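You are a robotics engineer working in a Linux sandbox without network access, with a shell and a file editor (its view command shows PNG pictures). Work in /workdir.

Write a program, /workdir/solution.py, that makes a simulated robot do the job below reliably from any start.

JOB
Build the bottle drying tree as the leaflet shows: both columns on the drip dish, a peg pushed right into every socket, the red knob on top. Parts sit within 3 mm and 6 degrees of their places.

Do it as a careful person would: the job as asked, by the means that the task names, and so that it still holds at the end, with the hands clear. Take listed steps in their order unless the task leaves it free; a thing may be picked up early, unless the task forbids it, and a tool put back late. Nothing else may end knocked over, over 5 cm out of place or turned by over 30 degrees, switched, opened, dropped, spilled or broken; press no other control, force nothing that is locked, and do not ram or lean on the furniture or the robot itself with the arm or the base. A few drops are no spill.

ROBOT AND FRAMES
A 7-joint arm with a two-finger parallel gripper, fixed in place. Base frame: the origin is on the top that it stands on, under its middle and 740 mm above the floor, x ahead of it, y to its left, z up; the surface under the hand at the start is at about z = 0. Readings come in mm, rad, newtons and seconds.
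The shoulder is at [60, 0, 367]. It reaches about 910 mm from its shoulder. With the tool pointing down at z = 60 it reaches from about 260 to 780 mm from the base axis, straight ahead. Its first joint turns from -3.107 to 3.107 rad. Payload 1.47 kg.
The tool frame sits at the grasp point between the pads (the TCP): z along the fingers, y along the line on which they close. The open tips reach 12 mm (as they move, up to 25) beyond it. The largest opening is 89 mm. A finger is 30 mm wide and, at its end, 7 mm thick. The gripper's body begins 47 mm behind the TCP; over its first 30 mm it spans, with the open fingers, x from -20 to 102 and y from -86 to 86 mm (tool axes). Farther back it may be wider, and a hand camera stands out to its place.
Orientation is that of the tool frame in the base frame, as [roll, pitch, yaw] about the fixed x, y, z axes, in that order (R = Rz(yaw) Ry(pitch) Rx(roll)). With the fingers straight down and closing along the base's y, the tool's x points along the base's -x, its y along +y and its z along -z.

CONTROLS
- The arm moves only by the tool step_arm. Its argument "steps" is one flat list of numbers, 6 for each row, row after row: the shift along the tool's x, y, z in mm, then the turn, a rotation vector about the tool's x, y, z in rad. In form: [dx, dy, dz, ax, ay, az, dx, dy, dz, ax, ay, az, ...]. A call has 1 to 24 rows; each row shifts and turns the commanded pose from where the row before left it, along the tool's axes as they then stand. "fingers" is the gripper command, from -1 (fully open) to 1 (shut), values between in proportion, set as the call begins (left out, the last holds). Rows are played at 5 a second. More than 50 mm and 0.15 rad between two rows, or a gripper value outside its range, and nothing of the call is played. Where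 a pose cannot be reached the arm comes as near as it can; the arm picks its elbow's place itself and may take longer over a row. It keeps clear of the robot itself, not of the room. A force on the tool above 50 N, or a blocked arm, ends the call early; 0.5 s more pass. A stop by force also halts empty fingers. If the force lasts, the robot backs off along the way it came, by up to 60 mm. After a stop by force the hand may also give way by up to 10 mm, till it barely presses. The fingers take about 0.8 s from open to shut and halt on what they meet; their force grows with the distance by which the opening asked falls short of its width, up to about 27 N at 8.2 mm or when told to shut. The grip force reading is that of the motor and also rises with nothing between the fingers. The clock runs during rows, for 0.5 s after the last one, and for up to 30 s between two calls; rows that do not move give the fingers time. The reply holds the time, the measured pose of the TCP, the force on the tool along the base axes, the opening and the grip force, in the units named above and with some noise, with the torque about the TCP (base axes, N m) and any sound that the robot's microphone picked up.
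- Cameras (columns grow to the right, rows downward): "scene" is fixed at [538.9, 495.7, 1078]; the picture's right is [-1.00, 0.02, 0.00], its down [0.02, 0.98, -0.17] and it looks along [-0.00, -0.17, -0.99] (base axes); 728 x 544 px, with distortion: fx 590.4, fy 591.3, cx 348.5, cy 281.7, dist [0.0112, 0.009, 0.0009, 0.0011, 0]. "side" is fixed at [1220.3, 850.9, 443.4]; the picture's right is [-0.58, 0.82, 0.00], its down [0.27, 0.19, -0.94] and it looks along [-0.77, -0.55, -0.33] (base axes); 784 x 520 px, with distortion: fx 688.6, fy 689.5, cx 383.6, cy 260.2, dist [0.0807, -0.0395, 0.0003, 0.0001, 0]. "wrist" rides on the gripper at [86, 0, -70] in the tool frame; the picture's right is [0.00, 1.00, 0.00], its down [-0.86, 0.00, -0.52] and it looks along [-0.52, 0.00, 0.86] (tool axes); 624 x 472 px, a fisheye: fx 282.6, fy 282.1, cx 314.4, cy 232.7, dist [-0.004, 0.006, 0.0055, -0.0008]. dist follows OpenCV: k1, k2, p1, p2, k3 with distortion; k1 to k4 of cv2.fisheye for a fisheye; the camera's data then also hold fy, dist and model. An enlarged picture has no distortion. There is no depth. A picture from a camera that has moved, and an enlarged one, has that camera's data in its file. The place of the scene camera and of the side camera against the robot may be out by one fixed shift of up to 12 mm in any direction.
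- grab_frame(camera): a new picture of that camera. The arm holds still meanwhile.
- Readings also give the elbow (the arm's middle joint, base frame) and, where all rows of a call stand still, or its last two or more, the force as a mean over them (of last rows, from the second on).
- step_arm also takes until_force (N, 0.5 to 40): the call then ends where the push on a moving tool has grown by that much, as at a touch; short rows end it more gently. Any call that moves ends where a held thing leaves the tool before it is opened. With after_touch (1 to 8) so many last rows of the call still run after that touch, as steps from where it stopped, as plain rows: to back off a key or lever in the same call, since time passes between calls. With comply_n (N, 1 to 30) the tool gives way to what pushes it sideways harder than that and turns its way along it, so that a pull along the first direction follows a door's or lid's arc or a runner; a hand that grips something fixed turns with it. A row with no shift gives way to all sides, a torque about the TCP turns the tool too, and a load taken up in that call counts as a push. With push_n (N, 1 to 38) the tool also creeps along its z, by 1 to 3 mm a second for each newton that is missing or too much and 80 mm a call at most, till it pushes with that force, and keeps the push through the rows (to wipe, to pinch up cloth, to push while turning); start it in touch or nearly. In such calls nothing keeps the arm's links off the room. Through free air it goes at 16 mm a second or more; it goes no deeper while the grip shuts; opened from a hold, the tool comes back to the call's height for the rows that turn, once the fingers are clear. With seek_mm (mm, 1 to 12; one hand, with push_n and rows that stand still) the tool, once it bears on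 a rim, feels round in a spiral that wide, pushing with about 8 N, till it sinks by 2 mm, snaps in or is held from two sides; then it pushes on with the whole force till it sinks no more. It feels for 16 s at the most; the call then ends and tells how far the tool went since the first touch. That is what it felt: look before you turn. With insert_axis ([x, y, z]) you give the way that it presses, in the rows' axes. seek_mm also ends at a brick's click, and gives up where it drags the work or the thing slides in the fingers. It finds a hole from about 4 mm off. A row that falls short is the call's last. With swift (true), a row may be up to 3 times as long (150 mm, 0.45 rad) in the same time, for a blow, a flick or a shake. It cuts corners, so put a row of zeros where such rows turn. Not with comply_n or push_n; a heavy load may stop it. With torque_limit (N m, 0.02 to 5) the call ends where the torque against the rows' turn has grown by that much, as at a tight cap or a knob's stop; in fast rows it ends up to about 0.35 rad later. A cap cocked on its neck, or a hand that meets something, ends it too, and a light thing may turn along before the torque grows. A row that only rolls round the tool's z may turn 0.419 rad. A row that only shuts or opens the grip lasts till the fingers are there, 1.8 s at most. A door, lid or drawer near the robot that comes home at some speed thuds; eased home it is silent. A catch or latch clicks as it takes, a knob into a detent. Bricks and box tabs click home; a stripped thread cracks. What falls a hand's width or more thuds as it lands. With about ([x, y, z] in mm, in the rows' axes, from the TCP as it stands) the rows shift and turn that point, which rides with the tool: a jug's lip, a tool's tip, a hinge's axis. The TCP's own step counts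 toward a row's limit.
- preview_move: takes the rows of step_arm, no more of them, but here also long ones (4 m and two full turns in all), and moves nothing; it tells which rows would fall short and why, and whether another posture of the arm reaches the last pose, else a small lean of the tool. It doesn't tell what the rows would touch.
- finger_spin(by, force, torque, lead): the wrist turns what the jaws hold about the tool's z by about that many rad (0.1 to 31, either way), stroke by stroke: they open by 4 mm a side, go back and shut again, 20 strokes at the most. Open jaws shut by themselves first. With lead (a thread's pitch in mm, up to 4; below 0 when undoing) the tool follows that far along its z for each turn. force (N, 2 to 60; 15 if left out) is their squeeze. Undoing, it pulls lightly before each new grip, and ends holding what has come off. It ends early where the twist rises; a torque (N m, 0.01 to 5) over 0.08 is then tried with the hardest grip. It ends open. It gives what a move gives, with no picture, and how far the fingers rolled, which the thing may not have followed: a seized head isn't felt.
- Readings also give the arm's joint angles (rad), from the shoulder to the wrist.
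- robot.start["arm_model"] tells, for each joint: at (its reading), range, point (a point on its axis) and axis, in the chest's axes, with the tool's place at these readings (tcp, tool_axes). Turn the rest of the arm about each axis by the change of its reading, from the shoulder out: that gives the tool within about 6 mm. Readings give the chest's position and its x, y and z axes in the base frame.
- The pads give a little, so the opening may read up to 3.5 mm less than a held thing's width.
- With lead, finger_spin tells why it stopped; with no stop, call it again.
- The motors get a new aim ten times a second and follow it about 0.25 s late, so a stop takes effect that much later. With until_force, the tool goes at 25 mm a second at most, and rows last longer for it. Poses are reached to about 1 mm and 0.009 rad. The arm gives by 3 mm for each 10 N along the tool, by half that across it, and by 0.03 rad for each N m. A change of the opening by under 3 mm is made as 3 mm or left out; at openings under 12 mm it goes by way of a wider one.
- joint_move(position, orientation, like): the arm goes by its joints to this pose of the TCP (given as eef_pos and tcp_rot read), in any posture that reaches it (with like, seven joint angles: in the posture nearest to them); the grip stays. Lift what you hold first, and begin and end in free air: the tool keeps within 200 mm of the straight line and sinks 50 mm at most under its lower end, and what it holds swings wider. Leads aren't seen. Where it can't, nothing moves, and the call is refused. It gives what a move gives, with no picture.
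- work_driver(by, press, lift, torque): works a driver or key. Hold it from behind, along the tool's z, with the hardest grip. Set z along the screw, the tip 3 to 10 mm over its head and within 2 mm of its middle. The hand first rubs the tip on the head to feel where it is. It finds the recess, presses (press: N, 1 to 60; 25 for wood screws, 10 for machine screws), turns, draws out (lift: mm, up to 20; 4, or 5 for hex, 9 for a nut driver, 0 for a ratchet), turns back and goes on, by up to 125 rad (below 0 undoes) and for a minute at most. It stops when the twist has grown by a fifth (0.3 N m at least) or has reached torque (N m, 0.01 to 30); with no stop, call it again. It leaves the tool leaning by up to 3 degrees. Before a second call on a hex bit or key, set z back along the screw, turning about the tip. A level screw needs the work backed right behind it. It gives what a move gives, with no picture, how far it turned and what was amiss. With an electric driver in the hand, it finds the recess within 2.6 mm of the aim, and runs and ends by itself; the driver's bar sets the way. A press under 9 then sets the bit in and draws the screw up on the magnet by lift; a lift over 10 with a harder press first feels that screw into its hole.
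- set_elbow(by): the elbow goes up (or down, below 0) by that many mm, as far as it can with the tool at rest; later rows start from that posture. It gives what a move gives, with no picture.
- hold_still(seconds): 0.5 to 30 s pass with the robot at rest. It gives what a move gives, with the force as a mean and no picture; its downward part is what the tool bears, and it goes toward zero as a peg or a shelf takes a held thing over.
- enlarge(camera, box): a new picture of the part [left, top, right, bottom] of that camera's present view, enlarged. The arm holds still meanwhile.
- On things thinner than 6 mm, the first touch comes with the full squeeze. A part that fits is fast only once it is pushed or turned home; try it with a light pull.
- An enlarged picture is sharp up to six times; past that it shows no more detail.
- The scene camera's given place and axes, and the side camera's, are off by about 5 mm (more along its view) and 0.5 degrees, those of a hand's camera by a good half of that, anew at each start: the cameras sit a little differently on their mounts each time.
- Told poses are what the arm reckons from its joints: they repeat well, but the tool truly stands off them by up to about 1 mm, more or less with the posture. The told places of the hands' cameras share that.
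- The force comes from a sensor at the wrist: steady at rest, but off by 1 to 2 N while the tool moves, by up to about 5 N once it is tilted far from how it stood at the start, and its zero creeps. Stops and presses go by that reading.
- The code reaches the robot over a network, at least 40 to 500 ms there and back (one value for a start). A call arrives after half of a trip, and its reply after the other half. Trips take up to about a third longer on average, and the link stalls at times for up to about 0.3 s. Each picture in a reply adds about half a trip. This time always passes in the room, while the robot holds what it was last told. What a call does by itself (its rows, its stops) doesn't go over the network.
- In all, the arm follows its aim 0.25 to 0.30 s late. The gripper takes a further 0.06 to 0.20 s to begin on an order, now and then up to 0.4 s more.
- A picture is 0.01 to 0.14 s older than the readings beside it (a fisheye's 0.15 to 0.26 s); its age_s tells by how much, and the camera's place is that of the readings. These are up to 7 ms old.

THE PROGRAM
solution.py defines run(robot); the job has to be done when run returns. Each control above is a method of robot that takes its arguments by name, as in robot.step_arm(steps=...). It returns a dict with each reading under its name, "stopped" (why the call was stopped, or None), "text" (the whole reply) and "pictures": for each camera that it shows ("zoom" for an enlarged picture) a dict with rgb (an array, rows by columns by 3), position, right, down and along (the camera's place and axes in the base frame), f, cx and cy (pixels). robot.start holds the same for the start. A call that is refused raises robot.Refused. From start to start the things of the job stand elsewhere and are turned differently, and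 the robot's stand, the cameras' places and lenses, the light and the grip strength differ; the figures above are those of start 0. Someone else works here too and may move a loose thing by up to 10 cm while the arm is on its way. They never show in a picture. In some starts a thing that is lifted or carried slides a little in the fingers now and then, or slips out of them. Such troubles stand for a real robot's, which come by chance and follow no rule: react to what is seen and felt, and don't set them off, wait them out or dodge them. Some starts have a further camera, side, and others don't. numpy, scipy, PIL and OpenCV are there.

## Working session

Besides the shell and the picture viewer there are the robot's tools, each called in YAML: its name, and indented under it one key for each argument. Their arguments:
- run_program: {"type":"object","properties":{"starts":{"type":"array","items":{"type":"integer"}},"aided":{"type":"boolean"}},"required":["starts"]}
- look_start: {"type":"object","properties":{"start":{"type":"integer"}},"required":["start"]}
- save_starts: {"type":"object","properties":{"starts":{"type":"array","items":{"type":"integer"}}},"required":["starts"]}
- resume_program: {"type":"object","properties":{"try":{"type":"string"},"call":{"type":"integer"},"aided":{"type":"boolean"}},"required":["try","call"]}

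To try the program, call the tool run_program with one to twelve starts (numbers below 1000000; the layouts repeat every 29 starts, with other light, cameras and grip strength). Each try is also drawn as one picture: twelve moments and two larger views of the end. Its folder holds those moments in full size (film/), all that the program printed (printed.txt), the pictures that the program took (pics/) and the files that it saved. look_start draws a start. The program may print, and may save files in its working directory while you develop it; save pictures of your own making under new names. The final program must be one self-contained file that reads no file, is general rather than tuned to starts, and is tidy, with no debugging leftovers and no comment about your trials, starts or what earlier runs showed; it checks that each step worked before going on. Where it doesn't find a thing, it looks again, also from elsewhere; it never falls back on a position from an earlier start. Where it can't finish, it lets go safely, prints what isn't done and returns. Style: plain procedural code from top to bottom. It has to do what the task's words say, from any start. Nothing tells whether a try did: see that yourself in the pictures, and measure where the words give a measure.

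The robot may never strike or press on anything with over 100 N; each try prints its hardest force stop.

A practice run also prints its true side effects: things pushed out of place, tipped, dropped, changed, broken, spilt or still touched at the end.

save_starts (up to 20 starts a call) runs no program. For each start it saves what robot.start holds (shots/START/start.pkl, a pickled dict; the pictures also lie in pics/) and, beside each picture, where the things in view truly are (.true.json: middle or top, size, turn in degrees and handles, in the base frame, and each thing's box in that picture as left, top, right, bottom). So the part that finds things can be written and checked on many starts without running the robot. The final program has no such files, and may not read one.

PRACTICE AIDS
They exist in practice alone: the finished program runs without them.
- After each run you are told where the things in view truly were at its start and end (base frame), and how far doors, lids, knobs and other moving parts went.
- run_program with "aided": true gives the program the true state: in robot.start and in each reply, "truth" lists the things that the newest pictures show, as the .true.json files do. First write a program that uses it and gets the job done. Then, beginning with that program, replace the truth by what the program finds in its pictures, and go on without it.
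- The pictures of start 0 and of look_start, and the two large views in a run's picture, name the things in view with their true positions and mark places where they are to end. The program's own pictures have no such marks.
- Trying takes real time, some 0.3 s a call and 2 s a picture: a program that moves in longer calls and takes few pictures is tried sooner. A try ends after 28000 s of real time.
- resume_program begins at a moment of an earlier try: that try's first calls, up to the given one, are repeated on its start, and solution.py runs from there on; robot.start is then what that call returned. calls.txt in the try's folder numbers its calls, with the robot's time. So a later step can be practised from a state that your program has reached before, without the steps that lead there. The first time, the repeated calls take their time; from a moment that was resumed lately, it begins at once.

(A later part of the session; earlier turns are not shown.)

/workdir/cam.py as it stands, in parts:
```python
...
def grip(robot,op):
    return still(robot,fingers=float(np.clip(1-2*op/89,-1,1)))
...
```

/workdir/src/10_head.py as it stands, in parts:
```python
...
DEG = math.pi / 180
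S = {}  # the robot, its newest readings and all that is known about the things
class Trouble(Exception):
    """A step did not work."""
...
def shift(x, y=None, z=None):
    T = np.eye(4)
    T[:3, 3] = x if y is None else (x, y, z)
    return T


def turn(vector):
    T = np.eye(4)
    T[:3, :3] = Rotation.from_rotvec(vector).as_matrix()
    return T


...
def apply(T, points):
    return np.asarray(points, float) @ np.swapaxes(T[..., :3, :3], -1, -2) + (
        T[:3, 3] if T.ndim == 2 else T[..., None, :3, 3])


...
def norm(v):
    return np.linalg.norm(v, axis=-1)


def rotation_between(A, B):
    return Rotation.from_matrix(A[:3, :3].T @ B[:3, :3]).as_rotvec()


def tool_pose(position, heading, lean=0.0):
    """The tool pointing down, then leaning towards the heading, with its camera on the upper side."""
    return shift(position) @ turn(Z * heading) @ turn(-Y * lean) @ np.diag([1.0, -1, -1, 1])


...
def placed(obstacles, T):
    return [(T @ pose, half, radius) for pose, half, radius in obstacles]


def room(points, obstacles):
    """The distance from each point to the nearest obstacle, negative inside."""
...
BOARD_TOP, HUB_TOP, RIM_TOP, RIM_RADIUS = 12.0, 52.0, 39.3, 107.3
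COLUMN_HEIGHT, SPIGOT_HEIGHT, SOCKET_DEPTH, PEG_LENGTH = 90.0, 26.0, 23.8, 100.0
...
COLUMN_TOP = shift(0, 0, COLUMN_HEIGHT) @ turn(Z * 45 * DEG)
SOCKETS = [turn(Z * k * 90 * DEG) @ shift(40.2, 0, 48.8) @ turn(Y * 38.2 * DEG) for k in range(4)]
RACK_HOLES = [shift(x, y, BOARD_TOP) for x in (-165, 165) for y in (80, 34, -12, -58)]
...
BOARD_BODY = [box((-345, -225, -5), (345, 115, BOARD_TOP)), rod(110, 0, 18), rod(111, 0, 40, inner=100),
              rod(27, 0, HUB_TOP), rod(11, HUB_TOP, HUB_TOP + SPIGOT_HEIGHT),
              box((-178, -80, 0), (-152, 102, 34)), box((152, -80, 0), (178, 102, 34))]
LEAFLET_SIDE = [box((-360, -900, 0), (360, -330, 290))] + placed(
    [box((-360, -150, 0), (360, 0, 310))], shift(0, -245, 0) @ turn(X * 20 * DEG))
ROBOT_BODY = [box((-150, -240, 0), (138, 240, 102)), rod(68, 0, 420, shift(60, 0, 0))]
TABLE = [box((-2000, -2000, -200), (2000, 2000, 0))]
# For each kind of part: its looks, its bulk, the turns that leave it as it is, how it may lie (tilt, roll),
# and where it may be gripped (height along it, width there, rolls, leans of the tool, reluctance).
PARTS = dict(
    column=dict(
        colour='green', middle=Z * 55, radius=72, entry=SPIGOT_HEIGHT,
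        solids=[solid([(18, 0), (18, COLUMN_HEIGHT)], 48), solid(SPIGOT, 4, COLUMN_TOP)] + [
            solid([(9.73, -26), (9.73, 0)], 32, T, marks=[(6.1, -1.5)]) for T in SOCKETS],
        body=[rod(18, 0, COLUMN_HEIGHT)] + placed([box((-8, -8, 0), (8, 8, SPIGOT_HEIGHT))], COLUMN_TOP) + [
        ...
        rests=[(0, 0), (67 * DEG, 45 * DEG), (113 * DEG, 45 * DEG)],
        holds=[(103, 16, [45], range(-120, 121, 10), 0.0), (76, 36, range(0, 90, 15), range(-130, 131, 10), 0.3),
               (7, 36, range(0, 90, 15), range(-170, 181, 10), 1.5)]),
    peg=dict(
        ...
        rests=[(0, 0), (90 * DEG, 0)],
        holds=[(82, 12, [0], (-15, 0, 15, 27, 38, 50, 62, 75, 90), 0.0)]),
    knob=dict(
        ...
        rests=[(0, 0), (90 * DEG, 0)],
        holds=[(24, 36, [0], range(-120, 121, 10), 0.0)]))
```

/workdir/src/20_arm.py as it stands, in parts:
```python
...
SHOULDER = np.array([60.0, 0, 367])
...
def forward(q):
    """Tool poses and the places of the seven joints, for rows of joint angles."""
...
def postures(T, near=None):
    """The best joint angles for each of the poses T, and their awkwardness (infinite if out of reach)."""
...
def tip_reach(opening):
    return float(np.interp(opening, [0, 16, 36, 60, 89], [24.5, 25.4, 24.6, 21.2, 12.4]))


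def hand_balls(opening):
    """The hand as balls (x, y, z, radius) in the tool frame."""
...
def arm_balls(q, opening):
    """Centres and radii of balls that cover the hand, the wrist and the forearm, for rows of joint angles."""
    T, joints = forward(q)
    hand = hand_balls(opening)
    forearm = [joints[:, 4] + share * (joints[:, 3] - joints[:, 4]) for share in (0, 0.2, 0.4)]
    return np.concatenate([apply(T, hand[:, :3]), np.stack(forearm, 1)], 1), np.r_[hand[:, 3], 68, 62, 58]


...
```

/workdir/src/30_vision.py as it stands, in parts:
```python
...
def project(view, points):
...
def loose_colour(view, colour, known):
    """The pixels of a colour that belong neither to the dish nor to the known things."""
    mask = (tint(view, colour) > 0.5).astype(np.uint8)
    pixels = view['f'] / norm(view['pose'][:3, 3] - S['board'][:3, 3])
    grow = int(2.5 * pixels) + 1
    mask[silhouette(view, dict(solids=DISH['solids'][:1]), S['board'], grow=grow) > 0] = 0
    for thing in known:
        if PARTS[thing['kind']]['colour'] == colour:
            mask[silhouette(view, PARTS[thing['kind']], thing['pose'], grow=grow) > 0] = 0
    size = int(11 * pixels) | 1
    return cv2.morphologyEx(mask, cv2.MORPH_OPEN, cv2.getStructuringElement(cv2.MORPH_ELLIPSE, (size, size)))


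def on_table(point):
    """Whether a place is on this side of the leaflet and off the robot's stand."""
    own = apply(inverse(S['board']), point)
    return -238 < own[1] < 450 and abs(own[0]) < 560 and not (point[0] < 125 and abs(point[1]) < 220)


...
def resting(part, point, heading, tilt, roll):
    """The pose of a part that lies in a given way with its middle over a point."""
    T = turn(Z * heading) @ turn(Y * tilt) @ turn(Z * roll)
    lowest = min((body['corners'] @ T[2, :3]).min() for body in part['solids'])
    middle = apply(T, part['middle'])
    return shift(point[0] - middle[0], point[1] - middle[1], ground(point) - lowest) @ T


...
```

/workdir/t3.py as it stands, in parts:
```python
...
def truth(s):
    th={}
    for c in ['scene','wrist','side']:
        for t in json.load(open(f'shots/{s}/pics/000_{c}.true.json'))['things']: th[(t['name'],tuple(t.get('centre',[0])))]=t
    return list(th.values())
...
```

```bash
cd /workdir; python3 - <<'E'
s=open('src/10_head.py').read()
s=s.replace("""# and where it may be gripped (height along it, width there, rolls, leans of the tool, reluctance).""","""# and how it may be held (height along it, width there, fingertips beyond its axis, rolls and leans of the
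# tool in degrees, reluctance).""")
s=s.replace("""holds=[(103, 16, [45], range(-120, 121, 10), 0.0), (76, 36, range(0, 90, 15), range(-130, 131, 10), 0.3),
               (7, 36, range(0, 90, 15), range(-170, 181, 10), 1.5)]),""","""holds=[(104.7, 16, 13, [45], [0], 0.0), (111.5, 16, 13, [45], range(-90, 91, 10), 0.6),
               (76, 36, 13, range(0, 90, 15), range(-130, 131, 10), 0.3),
               (72, 36, 7, [45], range(-130, 131, 5), 0.6), (7, 36, 10, range(0, 90, 15), range(-170, 181, 10), 2.0)]),""")
s=s.replace("holds=[(82, 12, [0], (-15, 0, 15, 27, 38, 50, 62, 75, 90), 0.0)]),","""holds=[(82, 12, 13, [0], (-15, 0, 15, 27, 38), 0.0), (82, 12, 13, [0], (50, 62, 75), 0.8),
               (80, 12, -2.5, [0], (62, -62), 1.5), (80, 12, 0.5, [0], (75, -75), 1.5), (80, 12, 4, [0], (90, -90), 1.5)]),""")
s=s.replace("holds=[(24, 36, [0], range(-120, 121, 10), 0.0)]))","holds=[(24, 36, 13, [0], range(-120, 121, 10), 0.0), (20, 36, 6, [0], range(-120, 121, 10), 0.5)]))")
open('src/10_head.py','w').write(s)
s=open('src/30_vision.py').read()
s=s.replace("""    for thing in known:
        if PARTS[thing['kind']]['colour'] == colour:""","""    a = np.linspace(0, 2 * math.pi, 60)
    rim = apply(S['board'], np.c_[RIM_RADIUS * np.cos(a), RIM_RADIUS * np.sin(a), np.full(len(a), RIM_TOP - 1)])
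    cv2.polylines(mask, [np.int32(np.clip(project(view, rim), -9000, 9000))], True, 0, int(10 * pixels) + 2)
    for thing in known:
        if PARTS[thing['kind']]['colour'] == colour:""")
open('src/30_vision.py','w').write(s)
E
cat > src/40_plan.py <<'E'
# ---------------------------------------------------------------- choosing grips and ways

STAND_OFF = 65.0  # how far the open hand stands back from a part to look at it
PLAY = 22.0  # how much wider than the part the fingers open


def obstacles(without=None):
    found = TABLE + ROBOT_BODY + S['unknown']
    if S['board'] is not None:
        found = found + placed(BOARD_BODY + LEAFLET_SIDE, S['board'])
    for thing in S['things']:
        if thing is not without and thing['state'] != 'held':
            found = found + placed(PARTS[thing['kind']]['body'], thing['pose'])
    return found


def list_grips(kind):
    """All tool poses on a part, in its frame, at which the fingers get round it: poses, widths, reluctance."""
    part, grips = PARTS[kind], []
    for height, width, beyond, rolls, leans, reluctance in part['holds']:
        balls = np.vstack([hand_balls(opening) - [0, 0, back, 0] for opening, back in (
            (width + PLAY, 0), (width + PLAY, 15), (width + PLAY, 35), (width + 4, 0))])
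        for roll in rolls:
            for lean in leans:
                T = tool_pose(Z * height, roll * DEG, lean * DEG) @ shift(0, 0, beyond - tip_reach(width))
                if (room(apply(T, balls[:, :3]), part['body']) - balls[:, 3]).min() > 1.0:
                    grips.append((T, width, reluctance + 0.4 * abs(lean * DEG) + 0.2 * (lean < 0)))
    return [np.array(column) for column in zip(*grips)]


def grip_costs(kind, T, way_out, grips, widths, around):
    """How awkward each grip is on a part at T in each of the part's turns, and the joint angles for it.

    The hand has to get there with open fingers, and to move the part by way_out with shut ones."""
    turns = np.array(PARTS[kind]['turns'])
    tools = (T @ turns[None] @ grips[:, None]).reshape(-1, 4, 4)
    width = np.repeat(widths, len(turns))
    cost, joints = np.full(len(tools), np.inf), np.zeros((len(tools), 7))
    for w in np.unique(width):
        live = np.flatnonzero((width == w) & (tools[:, 2, 2] < 0.2))
        q, awkward = postures(tools[live])
        for opening, move in ((w + PLAY, None), (w, None), (w + PLAY, -STAND_OFF), (w + PLAY, -25.0), (w, way_out)):
            live, q, awkward = (a[np.isfinite(awkward)] for a in (live, q, awkward))
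            if not len(live):
                break
            there = q
            if move is not None:
                moved = tools[live] @ shift(Z * move) if np.isscalar(move) else shift(move) @ tools[live]
                there, also = postures(moved, q)
                awkward = np.maximum(awkward, also) + np.where(np.abs(there - q).max(1) < 0.7, 0, np.inf)
            centres, radii = arm_balls(there, opening)
            margin = np.clip(0.1 * norm(centres[0] - centres[0, 0]) - 3.5, 0.6, 12)
            slack = room(centres, around) - radii - margin
            awkward = awkward + np.where(slack.min(1) < 0, np.inf, 0.12 * np.exp(-(slack / margin).min(1).clip(0) / 2))
        cost[live], joints[live] = awkward, q
    return cost.reshape(len(grips), -1), joints.reshape(len(grips), -1, 7)


def place_costs(kind, place, grips, widths, around):
    """As grip_costs, for a place with a pose and a depth of entry. The knob needs a quarter turn of freedom."""
    T = place['pose']
    way_out = T[:3, 2] * (place['entry'] + 15) if place['entry'] else Z * 30
    cost, joints = grip_costs(kind, T, way_out, grips, widths, around)
    if kind == 'knob' and place['entry']:
        smooth = np.abs(np.roll(joints, -1, 1) - joints).max(2) < 0.8
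        cost = np.max([np.roll(np.where(smooth, cost, np.inf), -i, 1) for i in range(-3, 4)], 0)
    return cost, joints


def spare_places(kind, around):
    """Where a part could be put down for a while, the handiest first."""
    part, places = PARTS[kind], []
    if kind == 'peg':
        for hole in RACK_HOLES:
            T = S['board'] @ hole
            if all(t['state'] == 'held' or norm(t['pose'][:3, 3] - T[:3, 3]) > 15 for t in S['things']):
                places.append(dict(pose=T, entry=22.0, state='racked'))
    spots = [apply(S['board'], (x, y, 0)) for x in (-200, -100, 0, 100, 200) for y in (195, -170)]
    spots = [p for p in spots if room(p + Z * 60, [o for o in around if o is not TABLE[0]]) > 47 and on_table(p)
             and room(p + Z * 100, around) > 80]
    spots = sorted(spots, key=lambda p: abs(norm((p - SHOULDER)[:2]) - 520))[:3]
    for tilt, roll in part['rests'][kind == 'peg':]:
        for p in spots:
            home = math.atan2(-p[1], SHOULDER[0] - p[0])
            headings = (0, 30, -30, 60, -60, 90, -90, 120, -120) if tilt else (0, 30, 60) if kind == 'column' else (0,)
            for heading in headings:
                T = resting(part, p, home + heading * DEG, tilt, roll)
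                above_ground = apply(T, part['balls'][:, :3]) + Z * 25
                if (room(above_ground, around) - part['balls'][:, 3]).min() > 12:
                    places.append(dict(pose=T, entry=0.0, state='loose'))
    return places


def way_out_of(thing):
    return Z * 35 if thing['state'] == 'loose' else thing['pose'][:3, 2] * 36


def choose_grip(thing, goal, detour=True):
    """The best grip on a thing (cost, tool pose on it, width, joint angles) and the place to take it to.

    That place is the goal if one grip serves for both, and else a spare place for a new grip."""
    kind, around = thing['kind'], obstacles(thing)
    grips, widths, reluctance = S['grips'][kind]
    here, joints = grip_costs(kind, thing['pose'], way_out_of(thing), grips, widths, around)
    here = here + reluctance[:, None] + 0.04 * norm(joints - S['q'])
    usable = np.flatnonzero(np.isfinite(here.min(1)))
    if not len(usable):
        raise Trouble(f'the hand cannot get at the {kind}')

    def best(place):
        there, joints_there = place_costs(kind, place, grips[usable], widths[usable], around)
        swing = norm(joints[usable][:, :, None] - joints_there[:, None])
        total = (here[usable][:, :, None] + there[:, None] + 0.05 * swing).min(2)
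        i, j = np.unravel_index(total.argmin(), total.shape)
        i, cost = usable[i], total[i, j]
        return dict(cost=cost, tool=PARTS[kind]['turns'][j] @ grips[i], width=widths[i], q=joints[i, j], place=place)

    direct = best(goal)
    if direct['cost'] < 5 or not detour:
        return direct
    at_goal = place_costs(kind, goal, grips, widths, around)[0].min(1) + reluctance
    onward = np.argsort(at_goal)[:min(150, np.isfinite(at_goal).sum())]
    chosen, least = direct, direct['cost']
    for place in spare_places(kind, around) if len(onward) else []:
        choice = best(place)
        if choice['cost'] + 2 < least:
            then = place_costs(kind, place, grips[onward], widths[onward], around)[0].min(1) + at_goal[onward]
            cost = choice['cost'] + 2 + min(then.min(), 12 + 3 * math.acos(min(place['pose'][2, 2], 1)))
            if cost < least:
                chosen, least = choice, cost
    if not np.isfinite(least):
        raise Trouble(f'no grip on the {kind} will do')
    return chosen


def raised(q, height):
    """Joint angles for the tool that much higher, drawn in or pushed out where the reach asks for it."""
    if not height:
        return q
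    T = forward(q[None])[0][0]
    out = (T[:3, 3] - SHOULDER) * [1, 1, 0]
    steps = np.array([0, -30, 30, -60, 60, -100, -150])
    there, cost = postures(np.array([shift(Z * height + step * out / norm(out)) @ T for step in steps]), q)
    cost = cost + np.abs(steps) / 60 + np.abs(there - q).max(1)
    return there[cost.argmin()] if np.isfinite(cost.min()) else q


def sweep(corners):
    """Joint angles along straight joint moves through the corners, one row of step_arm apart."""
    path = [corners[0]]
    for a, b in zip(corners, corners[1:]):
        T = forward(np.linspace(a, b, 9))[0]
        rows = 8 * max(norm(np.diff(T[:, :3, 3], axis=0)).max() / 38,
                       max(norm(rotation_between(*pair)) for pair in zip(T, T[1:])) / 0.12, np.abs(b - a).max() / 1.4)
        path += list(np.linspace(a, b, math.ceil(rows) + 1)[1:])
    return np.array(path)


def route(start, end, opening):
    """The lowest way in joint angles that keeps the arm, and what it holds, clear of everything."""
    around, held = obstacles(), S['held']
    heights = (0, 50, 100, 160, 230, 310)
    ups, downs = ([raised(q, h) for h in heights] for q in (start, end))
    best, best_slack = None, -np.inf
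    for i, j in sorted(np.ndindex(len(heights), len(heights)), key=lambda ij: heights[ij[0]] + heights[ij[1]]):
        path = sweep([start, ups[i], downs[j], end])
        fine = np.vstack([np.linspace(path[:-1], path[1:], 3, endpoint=False).swapaxes(0, 1).reshape(-1, 7), end])
        centres, radii = arm_balls(fine, opening)
        if held:
            balls = PARTS[held['kind']]['balls']
            centres = np.concatenate([centres, apply(forward(fine)[0] @ held['in_hand'], balls[:, :3])], 1)
            radii = np.r_[radii, balls[:, 3]]
        gaps = room(centres, around) - radii
        wanted = np.minimum(np.minimum(*[gaps[k] - 1 + 0.15 * norm(centres - centres[k]) for k in (0, -1)]), 22)
        slack = (gaps - wanted).min()
        if slack > best_slack and (gaps - np.minimum(np.minimum(gaps[0], gaps[-1]) - 1, 5)).min() > 0:
            best, best_slack = path, slack
        if best_slack > -2:
            break
    if best is None:
        raise Trouble('there is no clear way for the arm')
    return best


E
cat > t4.py <<'E'
import sys
exec(open('t3.py').read().split("if __name__")[0]); exec(open('src/40_plan.py').read())
t=time.time()
S['grips']={k:list_grips(k) for k in PARTS}; print({k:len(v[0]) for k,v in S['grips'].items()},time.time()-t)
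HEAD={9:None}
def desc(c,T):
    tool=T@c['tool']; g=c['tool']
    return 'c%.1f w%d h%d beta%d tilt%d'%(c['cost'],c['width'],apply(g,Z*12)[2],np.degrees(np.arccos(np.clip(-g[2,2],-1,1))),np.degrees(np.arccos(np.clip(-tool[2,2],-1,1))))
for s in map(int,sys.argv[1:]):
    th=truth(s); dish=[t for t in th if t['name']=='drip dish'][0]
    S.update(board=shift(*dish['centre'][:2],0)@turn(Z*(dish['yaw']+180)*DEG),unknown=[],held=None,things=[],q=np.array([.6,0,0,2,0,1,0]))
    for t_ in th:
        k={'green column':'column','red top knob':'knob'}.get(t_['name'])
        if k:
            tl=t_['tilt']*DEG
            T=resting(PARTS[k],np.array(t_['centre']),t_['yaw']*DEG if not tl else {22:90,9:100,12:60,15:30,16:120,24:-90,28:90}[s]*DEG,tl,45*DEG if tl else 0)
            S['things'].append(dict(kind=k,pose=T,state='loose'))
    S['things']+=[dict(kind='peg',pose=S['board']@h,state='racked') for h in RACK_HOLES]
    c1=S['board']@shift(0,0,HUB_TOP); c2=c1@COLUMN_TOP
    steps=[('column',c1)]+[('peg',c1@k@shift(0,0,-SOCKET_DEPTH)) for k in SOCKETS]+[('column',c2)]+[('peg',c2@k@shift(0,0,-SOCKET_DEPTH)) for k in SOCKETS]+[('knob',c2@COLUMN_TOP)]
    print('start',s); t=time.time(); pegs=[]
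    for kind,G in steps:
        goal=dict(pose=G,entry=PARTS[kind]['entry'],state='fitted')
        cand=[x for x in S['things'] if x['kind']==kind and x['state']!='fitted']
        thing=min(cand,key=lambda x:norm(x['pose'][:2,3]-SHOULDER[:2]))
        for i in range(4):
            try: c=choose_grip(thing,goal)
            except Trouble as e: print('  ',kind,e); break
            d=desc(c,thing['pose'])
            if kind=='peg': pegs.append(d.split(' ')[0]+d.split(' ')[3][4:].join('()'))
            else: print('  ',kind,thing['pose'][:3,3],d,'->','goal' if c['place'] is goal else (c['place']['pose'][:3,3],c['place']['pose'][:3,2]))
            thing['pose']=c['place']['pose']; thing['state']=c['place']['state']
            if c['place'] is goal: break
    print('  ',*pegs,'%.1fs'%(time.time()-t))
E
python3 t4.py 0 5 9 12 14 15 16 17 21 22 24 28
```

```text
{'column': 225, 'peg': 14, 'knob': 50} 0.16842985153198242
start 0
   column [242. 403.   0.] c0.1 w16 h105 beta0 tilt0 -> goal
   column [861. 337.  12.] c2.5 w16 h111 beta50 tilt50 -> goal
   knob [263. 200.  12.] c0.5 w36 h23 beta9 tilt9 -> goal
   c0.7(27) c0.5(15) c0.5(15) c0.3(0) c0.7(37) c0.3(0) c0.7(15) c0.6(15) 3.9s
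start 5
   column [201. 129.  12.] c1.0 w36 h75 beta29 tilt29 -> goal
   column [750. 141.  12.] c0.5 w36 h75 beta9 tilt9 -> goal
   knob [696. 280.  12.] c0.5 w36 h23 beta0 tilt0 -> goal
   c0.7(15) c0.4(0) c0.6(15) c0.2(0) c0.6(15) c0.2(0) c0.6(27) c0.3(0) 4.1s
start 9
   column [318.79 456.14  16.8 ] c0.8 w36 h75 beta39 tilt29 -> goal
   column [813. 397.  12.] c2.7 w16 h111 beta59 tilt59 -> goal
   knob [271. 267.  12.] c0.4 w36 h23 beta0 tilt0 -> goal
   c0.7(37) c0.5(15) c0.5(0) c0.3(0) c0.7(37) c0.5(15) c0.7(15) c0.6(15) 3.2s
start 12
   column [138.69 447.16  16.8 ] c0.8 w36 h75 beta39 tilt29 -> goal
   column [731. 436.   0.] c1.0 w36 h75 beta29 tilt29 -> goal
   knob [235. 236.  12.] c0.5 w36 h23 beta10 tilt10 -> goal
   c0.6(15) c0.3(0) c0.5(0) c0.3(0) c0.5(27) c0.3(0) c0.6(15) c0.3(0) 3.5s
start 14
   column [318. 233.  12.] c0.1 w16 h105 beta0 tilt0 -> goal
   column [870. 213.  12.] c1.5 w16 h111 beta39 tilt39 -> goal
   knob [357.  16.  12.] c0.5 w36 h23 beta9 tilt9 -> goal
   c0.8(27) c0.2(0) c0.3(0) c0.3(0) c0.5(27) c0.5(0) c0.6(15) c0.6(15) 3.7s
start 15
   column [174.16 521.69  52.07] c1.4 w36 h76 beta89 tilt23 -> (array([350.77, 477.6 ,  16.8 ]), array([-0.83,  0.41,  0.39]))
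   column [350.77 477.6   16.8 ] c0.4 w16 h105 beta0 tilt67 -> goal
   column [761. 396.  12.] c1.0 w36 h75 beta29 tilt29 -> goal
   knob [214. 263.  12.] c0.5 w36 h23 beta9 tilt9 -> goal
   c0.7(27) c0.5(15) c0.5(0) c0.3(0) c0.7(37) c0.3(0) c0.7(15) c0.6(15) 9.6s
start 16
   column [183.31 457.16  52.07] c2.3 w36 h75 beta80 tilt33 -> goal
   column [740. 374.  12.] c0.7 w36 h75 beta20 tilt20 -> goal
   knob [220. 172.  12.] c0.7 w36 h23 beta20 tilt20 -> goal
   c0.6(15) c0.3(0) c0.5(0) c0.3(0) c0.5(27) c0.3(0) c0.6(15) c0.3(0) 3.1s
start 17
   column [241. 358.  12.] c0.1 w16 h105 beta0 tilt0 -> goal
   column [847. 356.  12.] c2.9 w16 h111 beta59 tilt59 -> goal
   knob [268. 184.  12.] c0.5 w36 h23 beta9 tilt9 -> goal
   c0.8(27) c0.5(15) c0.5(0) c0.3(0) c0.5(27) c0.3(0) c0.6(0) c0.5(15) 3.8s
start 21
   column [171. 392.  12.] c0.1 w16 h105 beta0 tilt0 -> goal
   column [687. 475.   0.] c0.9 w36 h75 beta29 tilt29 -> goal
   knob [169. 207.  12.] c0.8 w36 h23 beta20 tilt20 -> goal
   c0.5(15) c0.5(15) c0.4(0) c0.4(0) c0.5(27) c0.2(0) c0.6(15) c0.3(0) 3.8s
start 22
   column [182. 403.  12.] c0.1 w16 h105 beta0 tilt0 -> goal
   column the hand cannot get at the column
   knob [182. 200.  12.] c0.7 w36 h23 beta20 tilt19 -> goal
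   c0.5(15) c0.5(15) c0.4(0) c0.4(0) c0.5(37) c0.2(0) c0.6(15) c0.3(0) 3.6s
start 24
   column [219.    64.63  52.07] c2.4 w36 h75 beta80 tilt33 -> goal
   column [745.  93.   0.] c0.2 w16 h105 beta0 tilt0 -> goal
   knob [743. 292.  12.] c1.7 w36 h26 beta9 tilt9 -> goal
   c0.7(15) c0.3(0) c0.6(15) c0.2(0) c0.6(14) c0.2(0) c0.6(27) c0.3(0) 3.7s
start 28
   column [234.   481.37  52.07] c1.4 w36 h76 beta100 tilt19 -> (array([334.4 , 480.94,  16.8 ]), array([-0.84,  0.38,  0.39]))
   column [334.4  480.94  16.8 ] c0.4 w16 h105 beta0 tilt67 -> goal
   column [785. 431.  12.] c2.0 w16 h111 beta50 tilt50 -> goal
   knob [250. 248.  12.] c0.5 w36 h23 beta9 tilt9 -> goal
   c0.7(27) c0.5(15) c0.5(0) c0.3(0) c0.7(37) c0.3(0) c0.7(14) c0.5(15) 6.5s
```

```bash
cd /workdir && ls -la . src runs && cat src/10_head.py
```

```text
.:
total 100
drwxr-xr-x  7 agent agent 4096 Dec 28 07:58 .
drwxr-xr-x 22 root  root  4096 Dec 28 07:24 ..
-rw-r--r--  1 agent agent 1362 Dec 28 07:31 base.py
-rw-r--r--  1 agent agent 2026 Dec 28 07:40 cam.py
-rw-r--r--  1 agent agent  328 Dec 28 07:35 geo0.npy
-rw-r--r--  1 agent agent 3283 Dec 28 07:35 geo0.py
-rw-r--r--  1 agent agent 3090 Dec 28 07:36 geo1.py
-rw-r--r--  1 agent agent 3677 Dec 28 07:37 geo2.py
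-rw-r--r--  1 agent agent 1853 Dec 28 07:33 kin.py
-rw-r--r--  1 agent agent  701 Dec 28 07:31 kin0.py
-rw-r--r--  1 agent agent  401 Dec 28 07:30 mont.py
drwxr-xr-x  2 agent agent 4096 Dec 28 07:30 pics
drwxr-xr-x 10 agent agent 4096 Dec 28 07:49 runs
drwxr-xr-x 31 agent agent 4096 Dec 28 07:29 shots
-rw-r--r--  1 agent agent 6119 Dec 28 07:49 solution.py
drwxr-xr-x  2 agent agent 4096 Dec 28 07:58 src
drwxr-xr-x  3 agent agent 4096 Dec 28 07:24 start0
-rw-r--r--  1 agent agent  874 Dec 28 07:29 summ.py
-rw-r--r--  1 agent agent  552 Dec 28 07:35 t1.py
-rw-r--r--  1 agent agent  831 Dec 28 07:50 t2.py
-rw-r--r--  1 agent agent 1311 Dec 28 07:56 t3.py
-rw-r--r--  1 agent agent 2246 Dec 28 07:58 t4.py
-rw-r--r--  1 agent agent 3525 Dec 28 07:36 trk.py

runs:
total 40
drwxr-xr-x 10 agent agent 4096 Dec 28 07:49 .
drwxr-xr-x  7 agent agent 4096 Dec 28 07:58 ..
drwxr-xr-x  4 agent agent 4096 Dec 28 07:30 003_start0
drwxr-xr-x  4 agent agent 4096 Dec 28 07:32 004_start0
drwxr-xr-x  4 agent agent 4096 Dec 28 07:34 005_start0
drwxr-xr-x  4 agent agent 4096 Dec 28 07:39 006_start0
drwxr-xr-x  4 agent agent 4096 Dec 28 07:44 007_start0
drwxr-xr-x  3 agent agent 4096 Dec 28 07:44 008_start22
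drwxr-xr-x  3 agent agent 4096 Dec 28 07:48 009_start0
drwxr-xr-x  4 agent agent 4096 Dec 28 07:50 010_start0

src:
total 60
drwxr-xr-x 2 agent agent  4096 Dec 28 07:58 .
drwxr-xr-x 7 agent agent  4096 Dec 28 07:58 ..
-rw-r--r-- 1 agent agent  8448 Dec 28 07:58 10_head.py
-rw-r--r-- 1 agent agent  5709 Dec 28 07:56 20_arm.py
-rw-r--r-- 1 agent agent 16844 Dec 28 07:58 30_vision.py
-rw-r--r-- 1 agent agent  9477 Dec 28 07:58 40_plan.py
"""Builds the bottle drying tree: a column, four pegs, the second column, four pegs, the knob.

The scene camera finds the parts and the wrist camera measures them, by fitting their edges. Each grip is
chosen so that the arm reaches both the part and its place with room for the hand.
Lengths are in mm and angles in rad; a pose is a 4 x 4 matrix in the base frame.
"""
import math

import cv2
import numpy as np
from scipy.ndimage import gaussian_filter1d, maximum_filter1d
from scipy.spatial.transform import Rotation

X, Y, Z = np.eye(3)
DEG = math.pi / 180
S = {}  # the robot, its newest readings and all that is known about the things


class Trouble(Exception):
    """A step did not work."""


# ---------------------------------------------------------------- poses

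def shift(x, y=None, z=None):
    T = np.eye(4)
    T[:3, 3] = x if y is None else (x, y, z)
    return T


def turn(vector):
    T = np.eye(4)
    T[:3, :3] = Rotation.from_rotvec(vector).as_matrix()
    return T


def turn_about(point, vector):
    return shift(point) @ turn(vector) @ shift(-point)


def apply(T, points):
    return np.asarray(points, float) @ np.swapaxes(T[..., :3, :3], -1, -2) + (
        T[:3, 3] if T.ndim == 2 else T[..., None, :3, 3])


def inverse(T):
    return np.linalg.inv(T)


def norm(v):
    return np.linalg.norm(v, axis=-1)


def rotation_between(A, B):
    return Rotation.from_matrix(A[:3, :3].T @ B[:3, :3]).as_rotvec()


def tool_pose(position, heading, lean=0.0):
    """The tool pointing down, then leaning towards the heading, with its camera on the upper side."""
    return shift(position) @ turn(Z * heading) @ turn(-Y * lean) @ np.diag([1.0, -1, -1, 1])


# ---------------------------------------------------------------- shapes

def solid(profile, sides, T=np.eye(4), marks=(), spacing=2.0):
    """A convex body turned from a profile of (radius, height), with points along its edges.

    Each edge point holds its place, its direction and the normals of the two faces that meet there.
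    Marks are further circles on the upper face."""
    a = (np.arange(sides) + 0.5) * 2 * math.pi / sides
    b = a + math.pi / sides
    wide = math.sqrt(2) if sides == 4 else 1.002
    rings = [np.c_[wide * r * np.cos(a), wide * r * np.sin(a), np.full(sides, z)] for r, z in [*profile, *marks]]
    rings, circles = rings[:len(profile)], rings[len(profile):]
    faces = [np.tile(-Z, (sides, 1))]
    for (r0, z0), (r1, z1) in zip(profile, profile[1:]):
        f = np.c_[(z1 - z0) * np.cos(b), (z1 - z0) * np.sin(b), np.full(sides, r0 - r1)]
        faces.append(f / norm(f)[:, None])
    faces.append(np.tile(Z, (sides, 1)))
    lines = [(v, np.roll(v, -1, 0), faces[i], faces[i + 1]) for i, v in enumerate(rings)]
    lines += [(v, w, f, np.roll(f, 1, 0)) for v, w, f in zip(rings, rings[1:], faces[1:])]
    lines += [(v, np.roll(v, -1, 0), faces[-1], faces[-1] / 2) for v in circles]
    edges = []
    for v, w, left, right in lines:
        length = norm(w[0] - v[0])
        count = max(1, int(length / spacing))
        edges += [np.stack([v + (i + 0.5) / count * (w - v), (w - v) / length, left, right], 1) for i in range(count)]
    edges = np.concatenate(edges) @ T[:3, :3].T
    edges[:, 0] += T[:3, 3]
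    normals = np.vstack([-Z, Z, *faces[1:-1]]) @ T[:3, :3].T
    corners = apply(T, np.vstack(rings))
    return dict(edges=edges, normals=normals, limits=(normals @ corners.T).max(1), corners=corners)


def slab(low, high):
    """A box that only hides things from a camera."""
    return dict(normals=np.vstack([np.eye(3), -np.eye(3)]), limits=np.r_[high, -np.array(low)])


def box(low, high):
    """An obstacle: its pose, its half sizes, and None for a box or the mean radius of a rod or ring."""
    return shift(np.add(low, high) / 2), np.subtract(high, low) / 2, None


def rod(radius, z0, z1, T=np.eye(4), inner=None):
    inner = -radius if inner is None else inner
    return T @ shift(0, 0, (z0 + z1) / 2), np.array([radius - inner, z1 - z0]) / 2, (radius + inner) / 2


def placed(obstacles, T):
    return [(T @ pose, half, radius) for pose, half, radius in obstacles]


def room(points, obstacles):
    """The distance from each point to the nearest obstacle, negative inside."""
    least = np.full(points.shape[:-1], 500.0)
    for pose, half, radius in obstacles:
        p = (points - pose[:3, 3]) @ pose[:3, :3]
        if radius is not None:
            p = np.stack([np.hypot(p[..., 0], p[..., 1]) - radius, p[..., 2]], -1)
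        d = np.abs(p) - half
        least = np.minimum(least, norm(np.maximum(d, 0)) + np.minimum(d.max(-1), 0))
    return least


# ---------------------------------------------------------------- the kit

BOARD_TOP, HUB_TOP, RIM_TOP, RIM_RADIUS = 12.0, 52.0, 39.3, 107.3
COLUMN_HEIGHT, SPIGOT_HEIGHT, SOCKET_DEPTH, PEG_LENGTH = 90.0, 26.0, 23.8, 100.0
SPIGOT = [(8, 0), (8, 21), (5, SPIGOT_HEIGHT)]
COLUMN_TOP = shift(0, 0, COLUMN_HEIGHT) @ turn(Z * 45 * DEG)
SOCKETS = [turn(Z * k * 90 * DEG) @ shift(40.2, 0, 48.8) @ turn(Y * 38.2 * DEG) for k in range(4)]
RACK_HOLES = [shift(x, y, BOARD_TOP) for x in (-165, 165) for y in (80, 34, -12, -58)]

# The board's frame lies on the table under the dish, with y pointing away from the leaflet.
DISH = dict(
    colour='green', middle=Z * 50, radius=125,
    solids=[solid(SPIGOT, 4, shift(0, 0, HUB_TOP), spacing=1.0),
            solid([(110.5, RIM_TOP - 0.3), (110.5, RIM_TOP)], 120, marks=[(104.1, RIM_TOP)], spacing=9)])
BOARD_BODY = [box((-345, -225, -5), (345, 115, BOARD_TOP)), rod(110, 0, 18), rod(111, 0, 40, inner=100),
              rod(27, 0, HUB_TOP), rod(11, HUB_TOP, HUB_TOP + SPIGOT_HEIGHT),
              box((-178, -80, 0), (-152, 102, 34)), box((152, -80, 0), (178, 102, 34))]
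LEAFLET_SIDE = [box((-360, -900, 0), (360, -330, 290))] + placed(
    [box((-360, -150, 0), (360, 0, 310))], shift(0, -245, 0) @ turn(X * 20 * DEG))
ROBOT_BODY = [box((-150, -240, 0), (138, 240, 102)), rod(68, 0, 420, shift(60, 0, 0))]
TABLE = [box((-2000, -2000, -200), (2000, 2000, 0))]

# For each kind of part: its looks, its bulk, the turns that leave it as it is, how it may lie (tilt, roll),
# and how it may be held (height along it, width there, fingertips beyond its axis, rolls and leans of the
# tool in degrees, reluctance).
PARTS = dict(
    column=dict(
        colour='green', middle=Z * 55, radius=72, entry=SPIGOT_HEIGHT,
        solids=[solid([(18, 0), (18, COLUMN_HEIGHT)], 48), solid(SPIGOT, 4, COLUMN_TOP)] + [
            solid([(9.73, -26), (9.73, 0)], 32, T, marks=[(6.1, -1.5)]) for T in SOCKETS],
        body=[rod(18, 0, COLUMN_HEIGHT)] + placed([box((-8, -8, 0), (8, 8, SPIGOT_HEIGHT))], COLUMN_TOP) + [
            rod(9.8, -30, 0, T) for T in SOCKETS],
        balls=np.array([[0, 0, z, 20] for z in (12, 34, 56, 78)] + [[0, 0, 107, 11]] + [
            [*apply(T, Z * z), 11] for T in SOCKETS for z in (-6, -20)]),
        turns=[turn(Z * k * 90 * DEG) for k in range(4)],
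        rests=[(0, 0), (67 * DEG, 45 * DEG), (113 * DEG, 45 * DEG)],
        holds=[(104.7, 16, 13, [45], [0], 0.0), (111.5, 16, 13, [45], range(-90, 91, 10), 0.6),
               (76, 36, 13, range(0, 90, 15), range(-130, 131, 10), 0.3),
               (72, 36, 7, [45], range(-130, 131, 5), 0.6), (7, 36, 10, range(0, 90, 15), range(-170, 181, 10), 2.0)]),
    peg=dict(
        colour=None, middle=Z * 50, radius=62, entry=SOCKET_DEPTH,
        solids=[solid([(4, 0), (6, 2), (6, 98), (4, PEG_LENGTH)], 32, spacing=2.5)],
        body=[rod(6, 0, PEG_LENGTH)],
        balls=np.array([[0, 0, z, 7] for z in range(5, 100, 10)], float),
        turns=[turn(Z * k * 15 * DEG) for k in range(24)],
        rests=[(0, 0), (90 * DEG, 0)],
        holds=[(82, 12, 13, [0], (-15, 0, 15, 27, 38), 0.0), (82, 12, 13, [0], (50, 62, 75), 0.8),
               (80, 12, -2.5, [0], (62, -62), 1.5), (80, 12, 0.5, [0], (75, -75), 1.5), (80, 12, 4, [0], (90, -90), 1.5)]),
    knob=dict(
        colour='red', middle=Z * 28, radius=45, entry=SPIGOT_HEIGHT,
        solids=[solid([(18, 0), (18, 32)], 48),
                solid([(10.2, 40), (15.9, 48.9), (16, 54.4), (13.1, 59.8), (7, 62)], 40)],
        body=[rod(18, 0, 32), rod(16, 32, 62)],
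        balls=np.array([[0, 0, 10, 20], [0, 0, 26, 20], [0, 0, 48, 17]], float),
        turns=[turn(Z * k * 15 * DEG) for k in range(24)],
        rests=[(0, 0), (90 * DEG, 0)],
        holds=[(24, 36, 13, [0], range(-120, 121, 10), 0.0), (20, 36, 6, [0], range(-120, 121, 10), 0.5)]))
```

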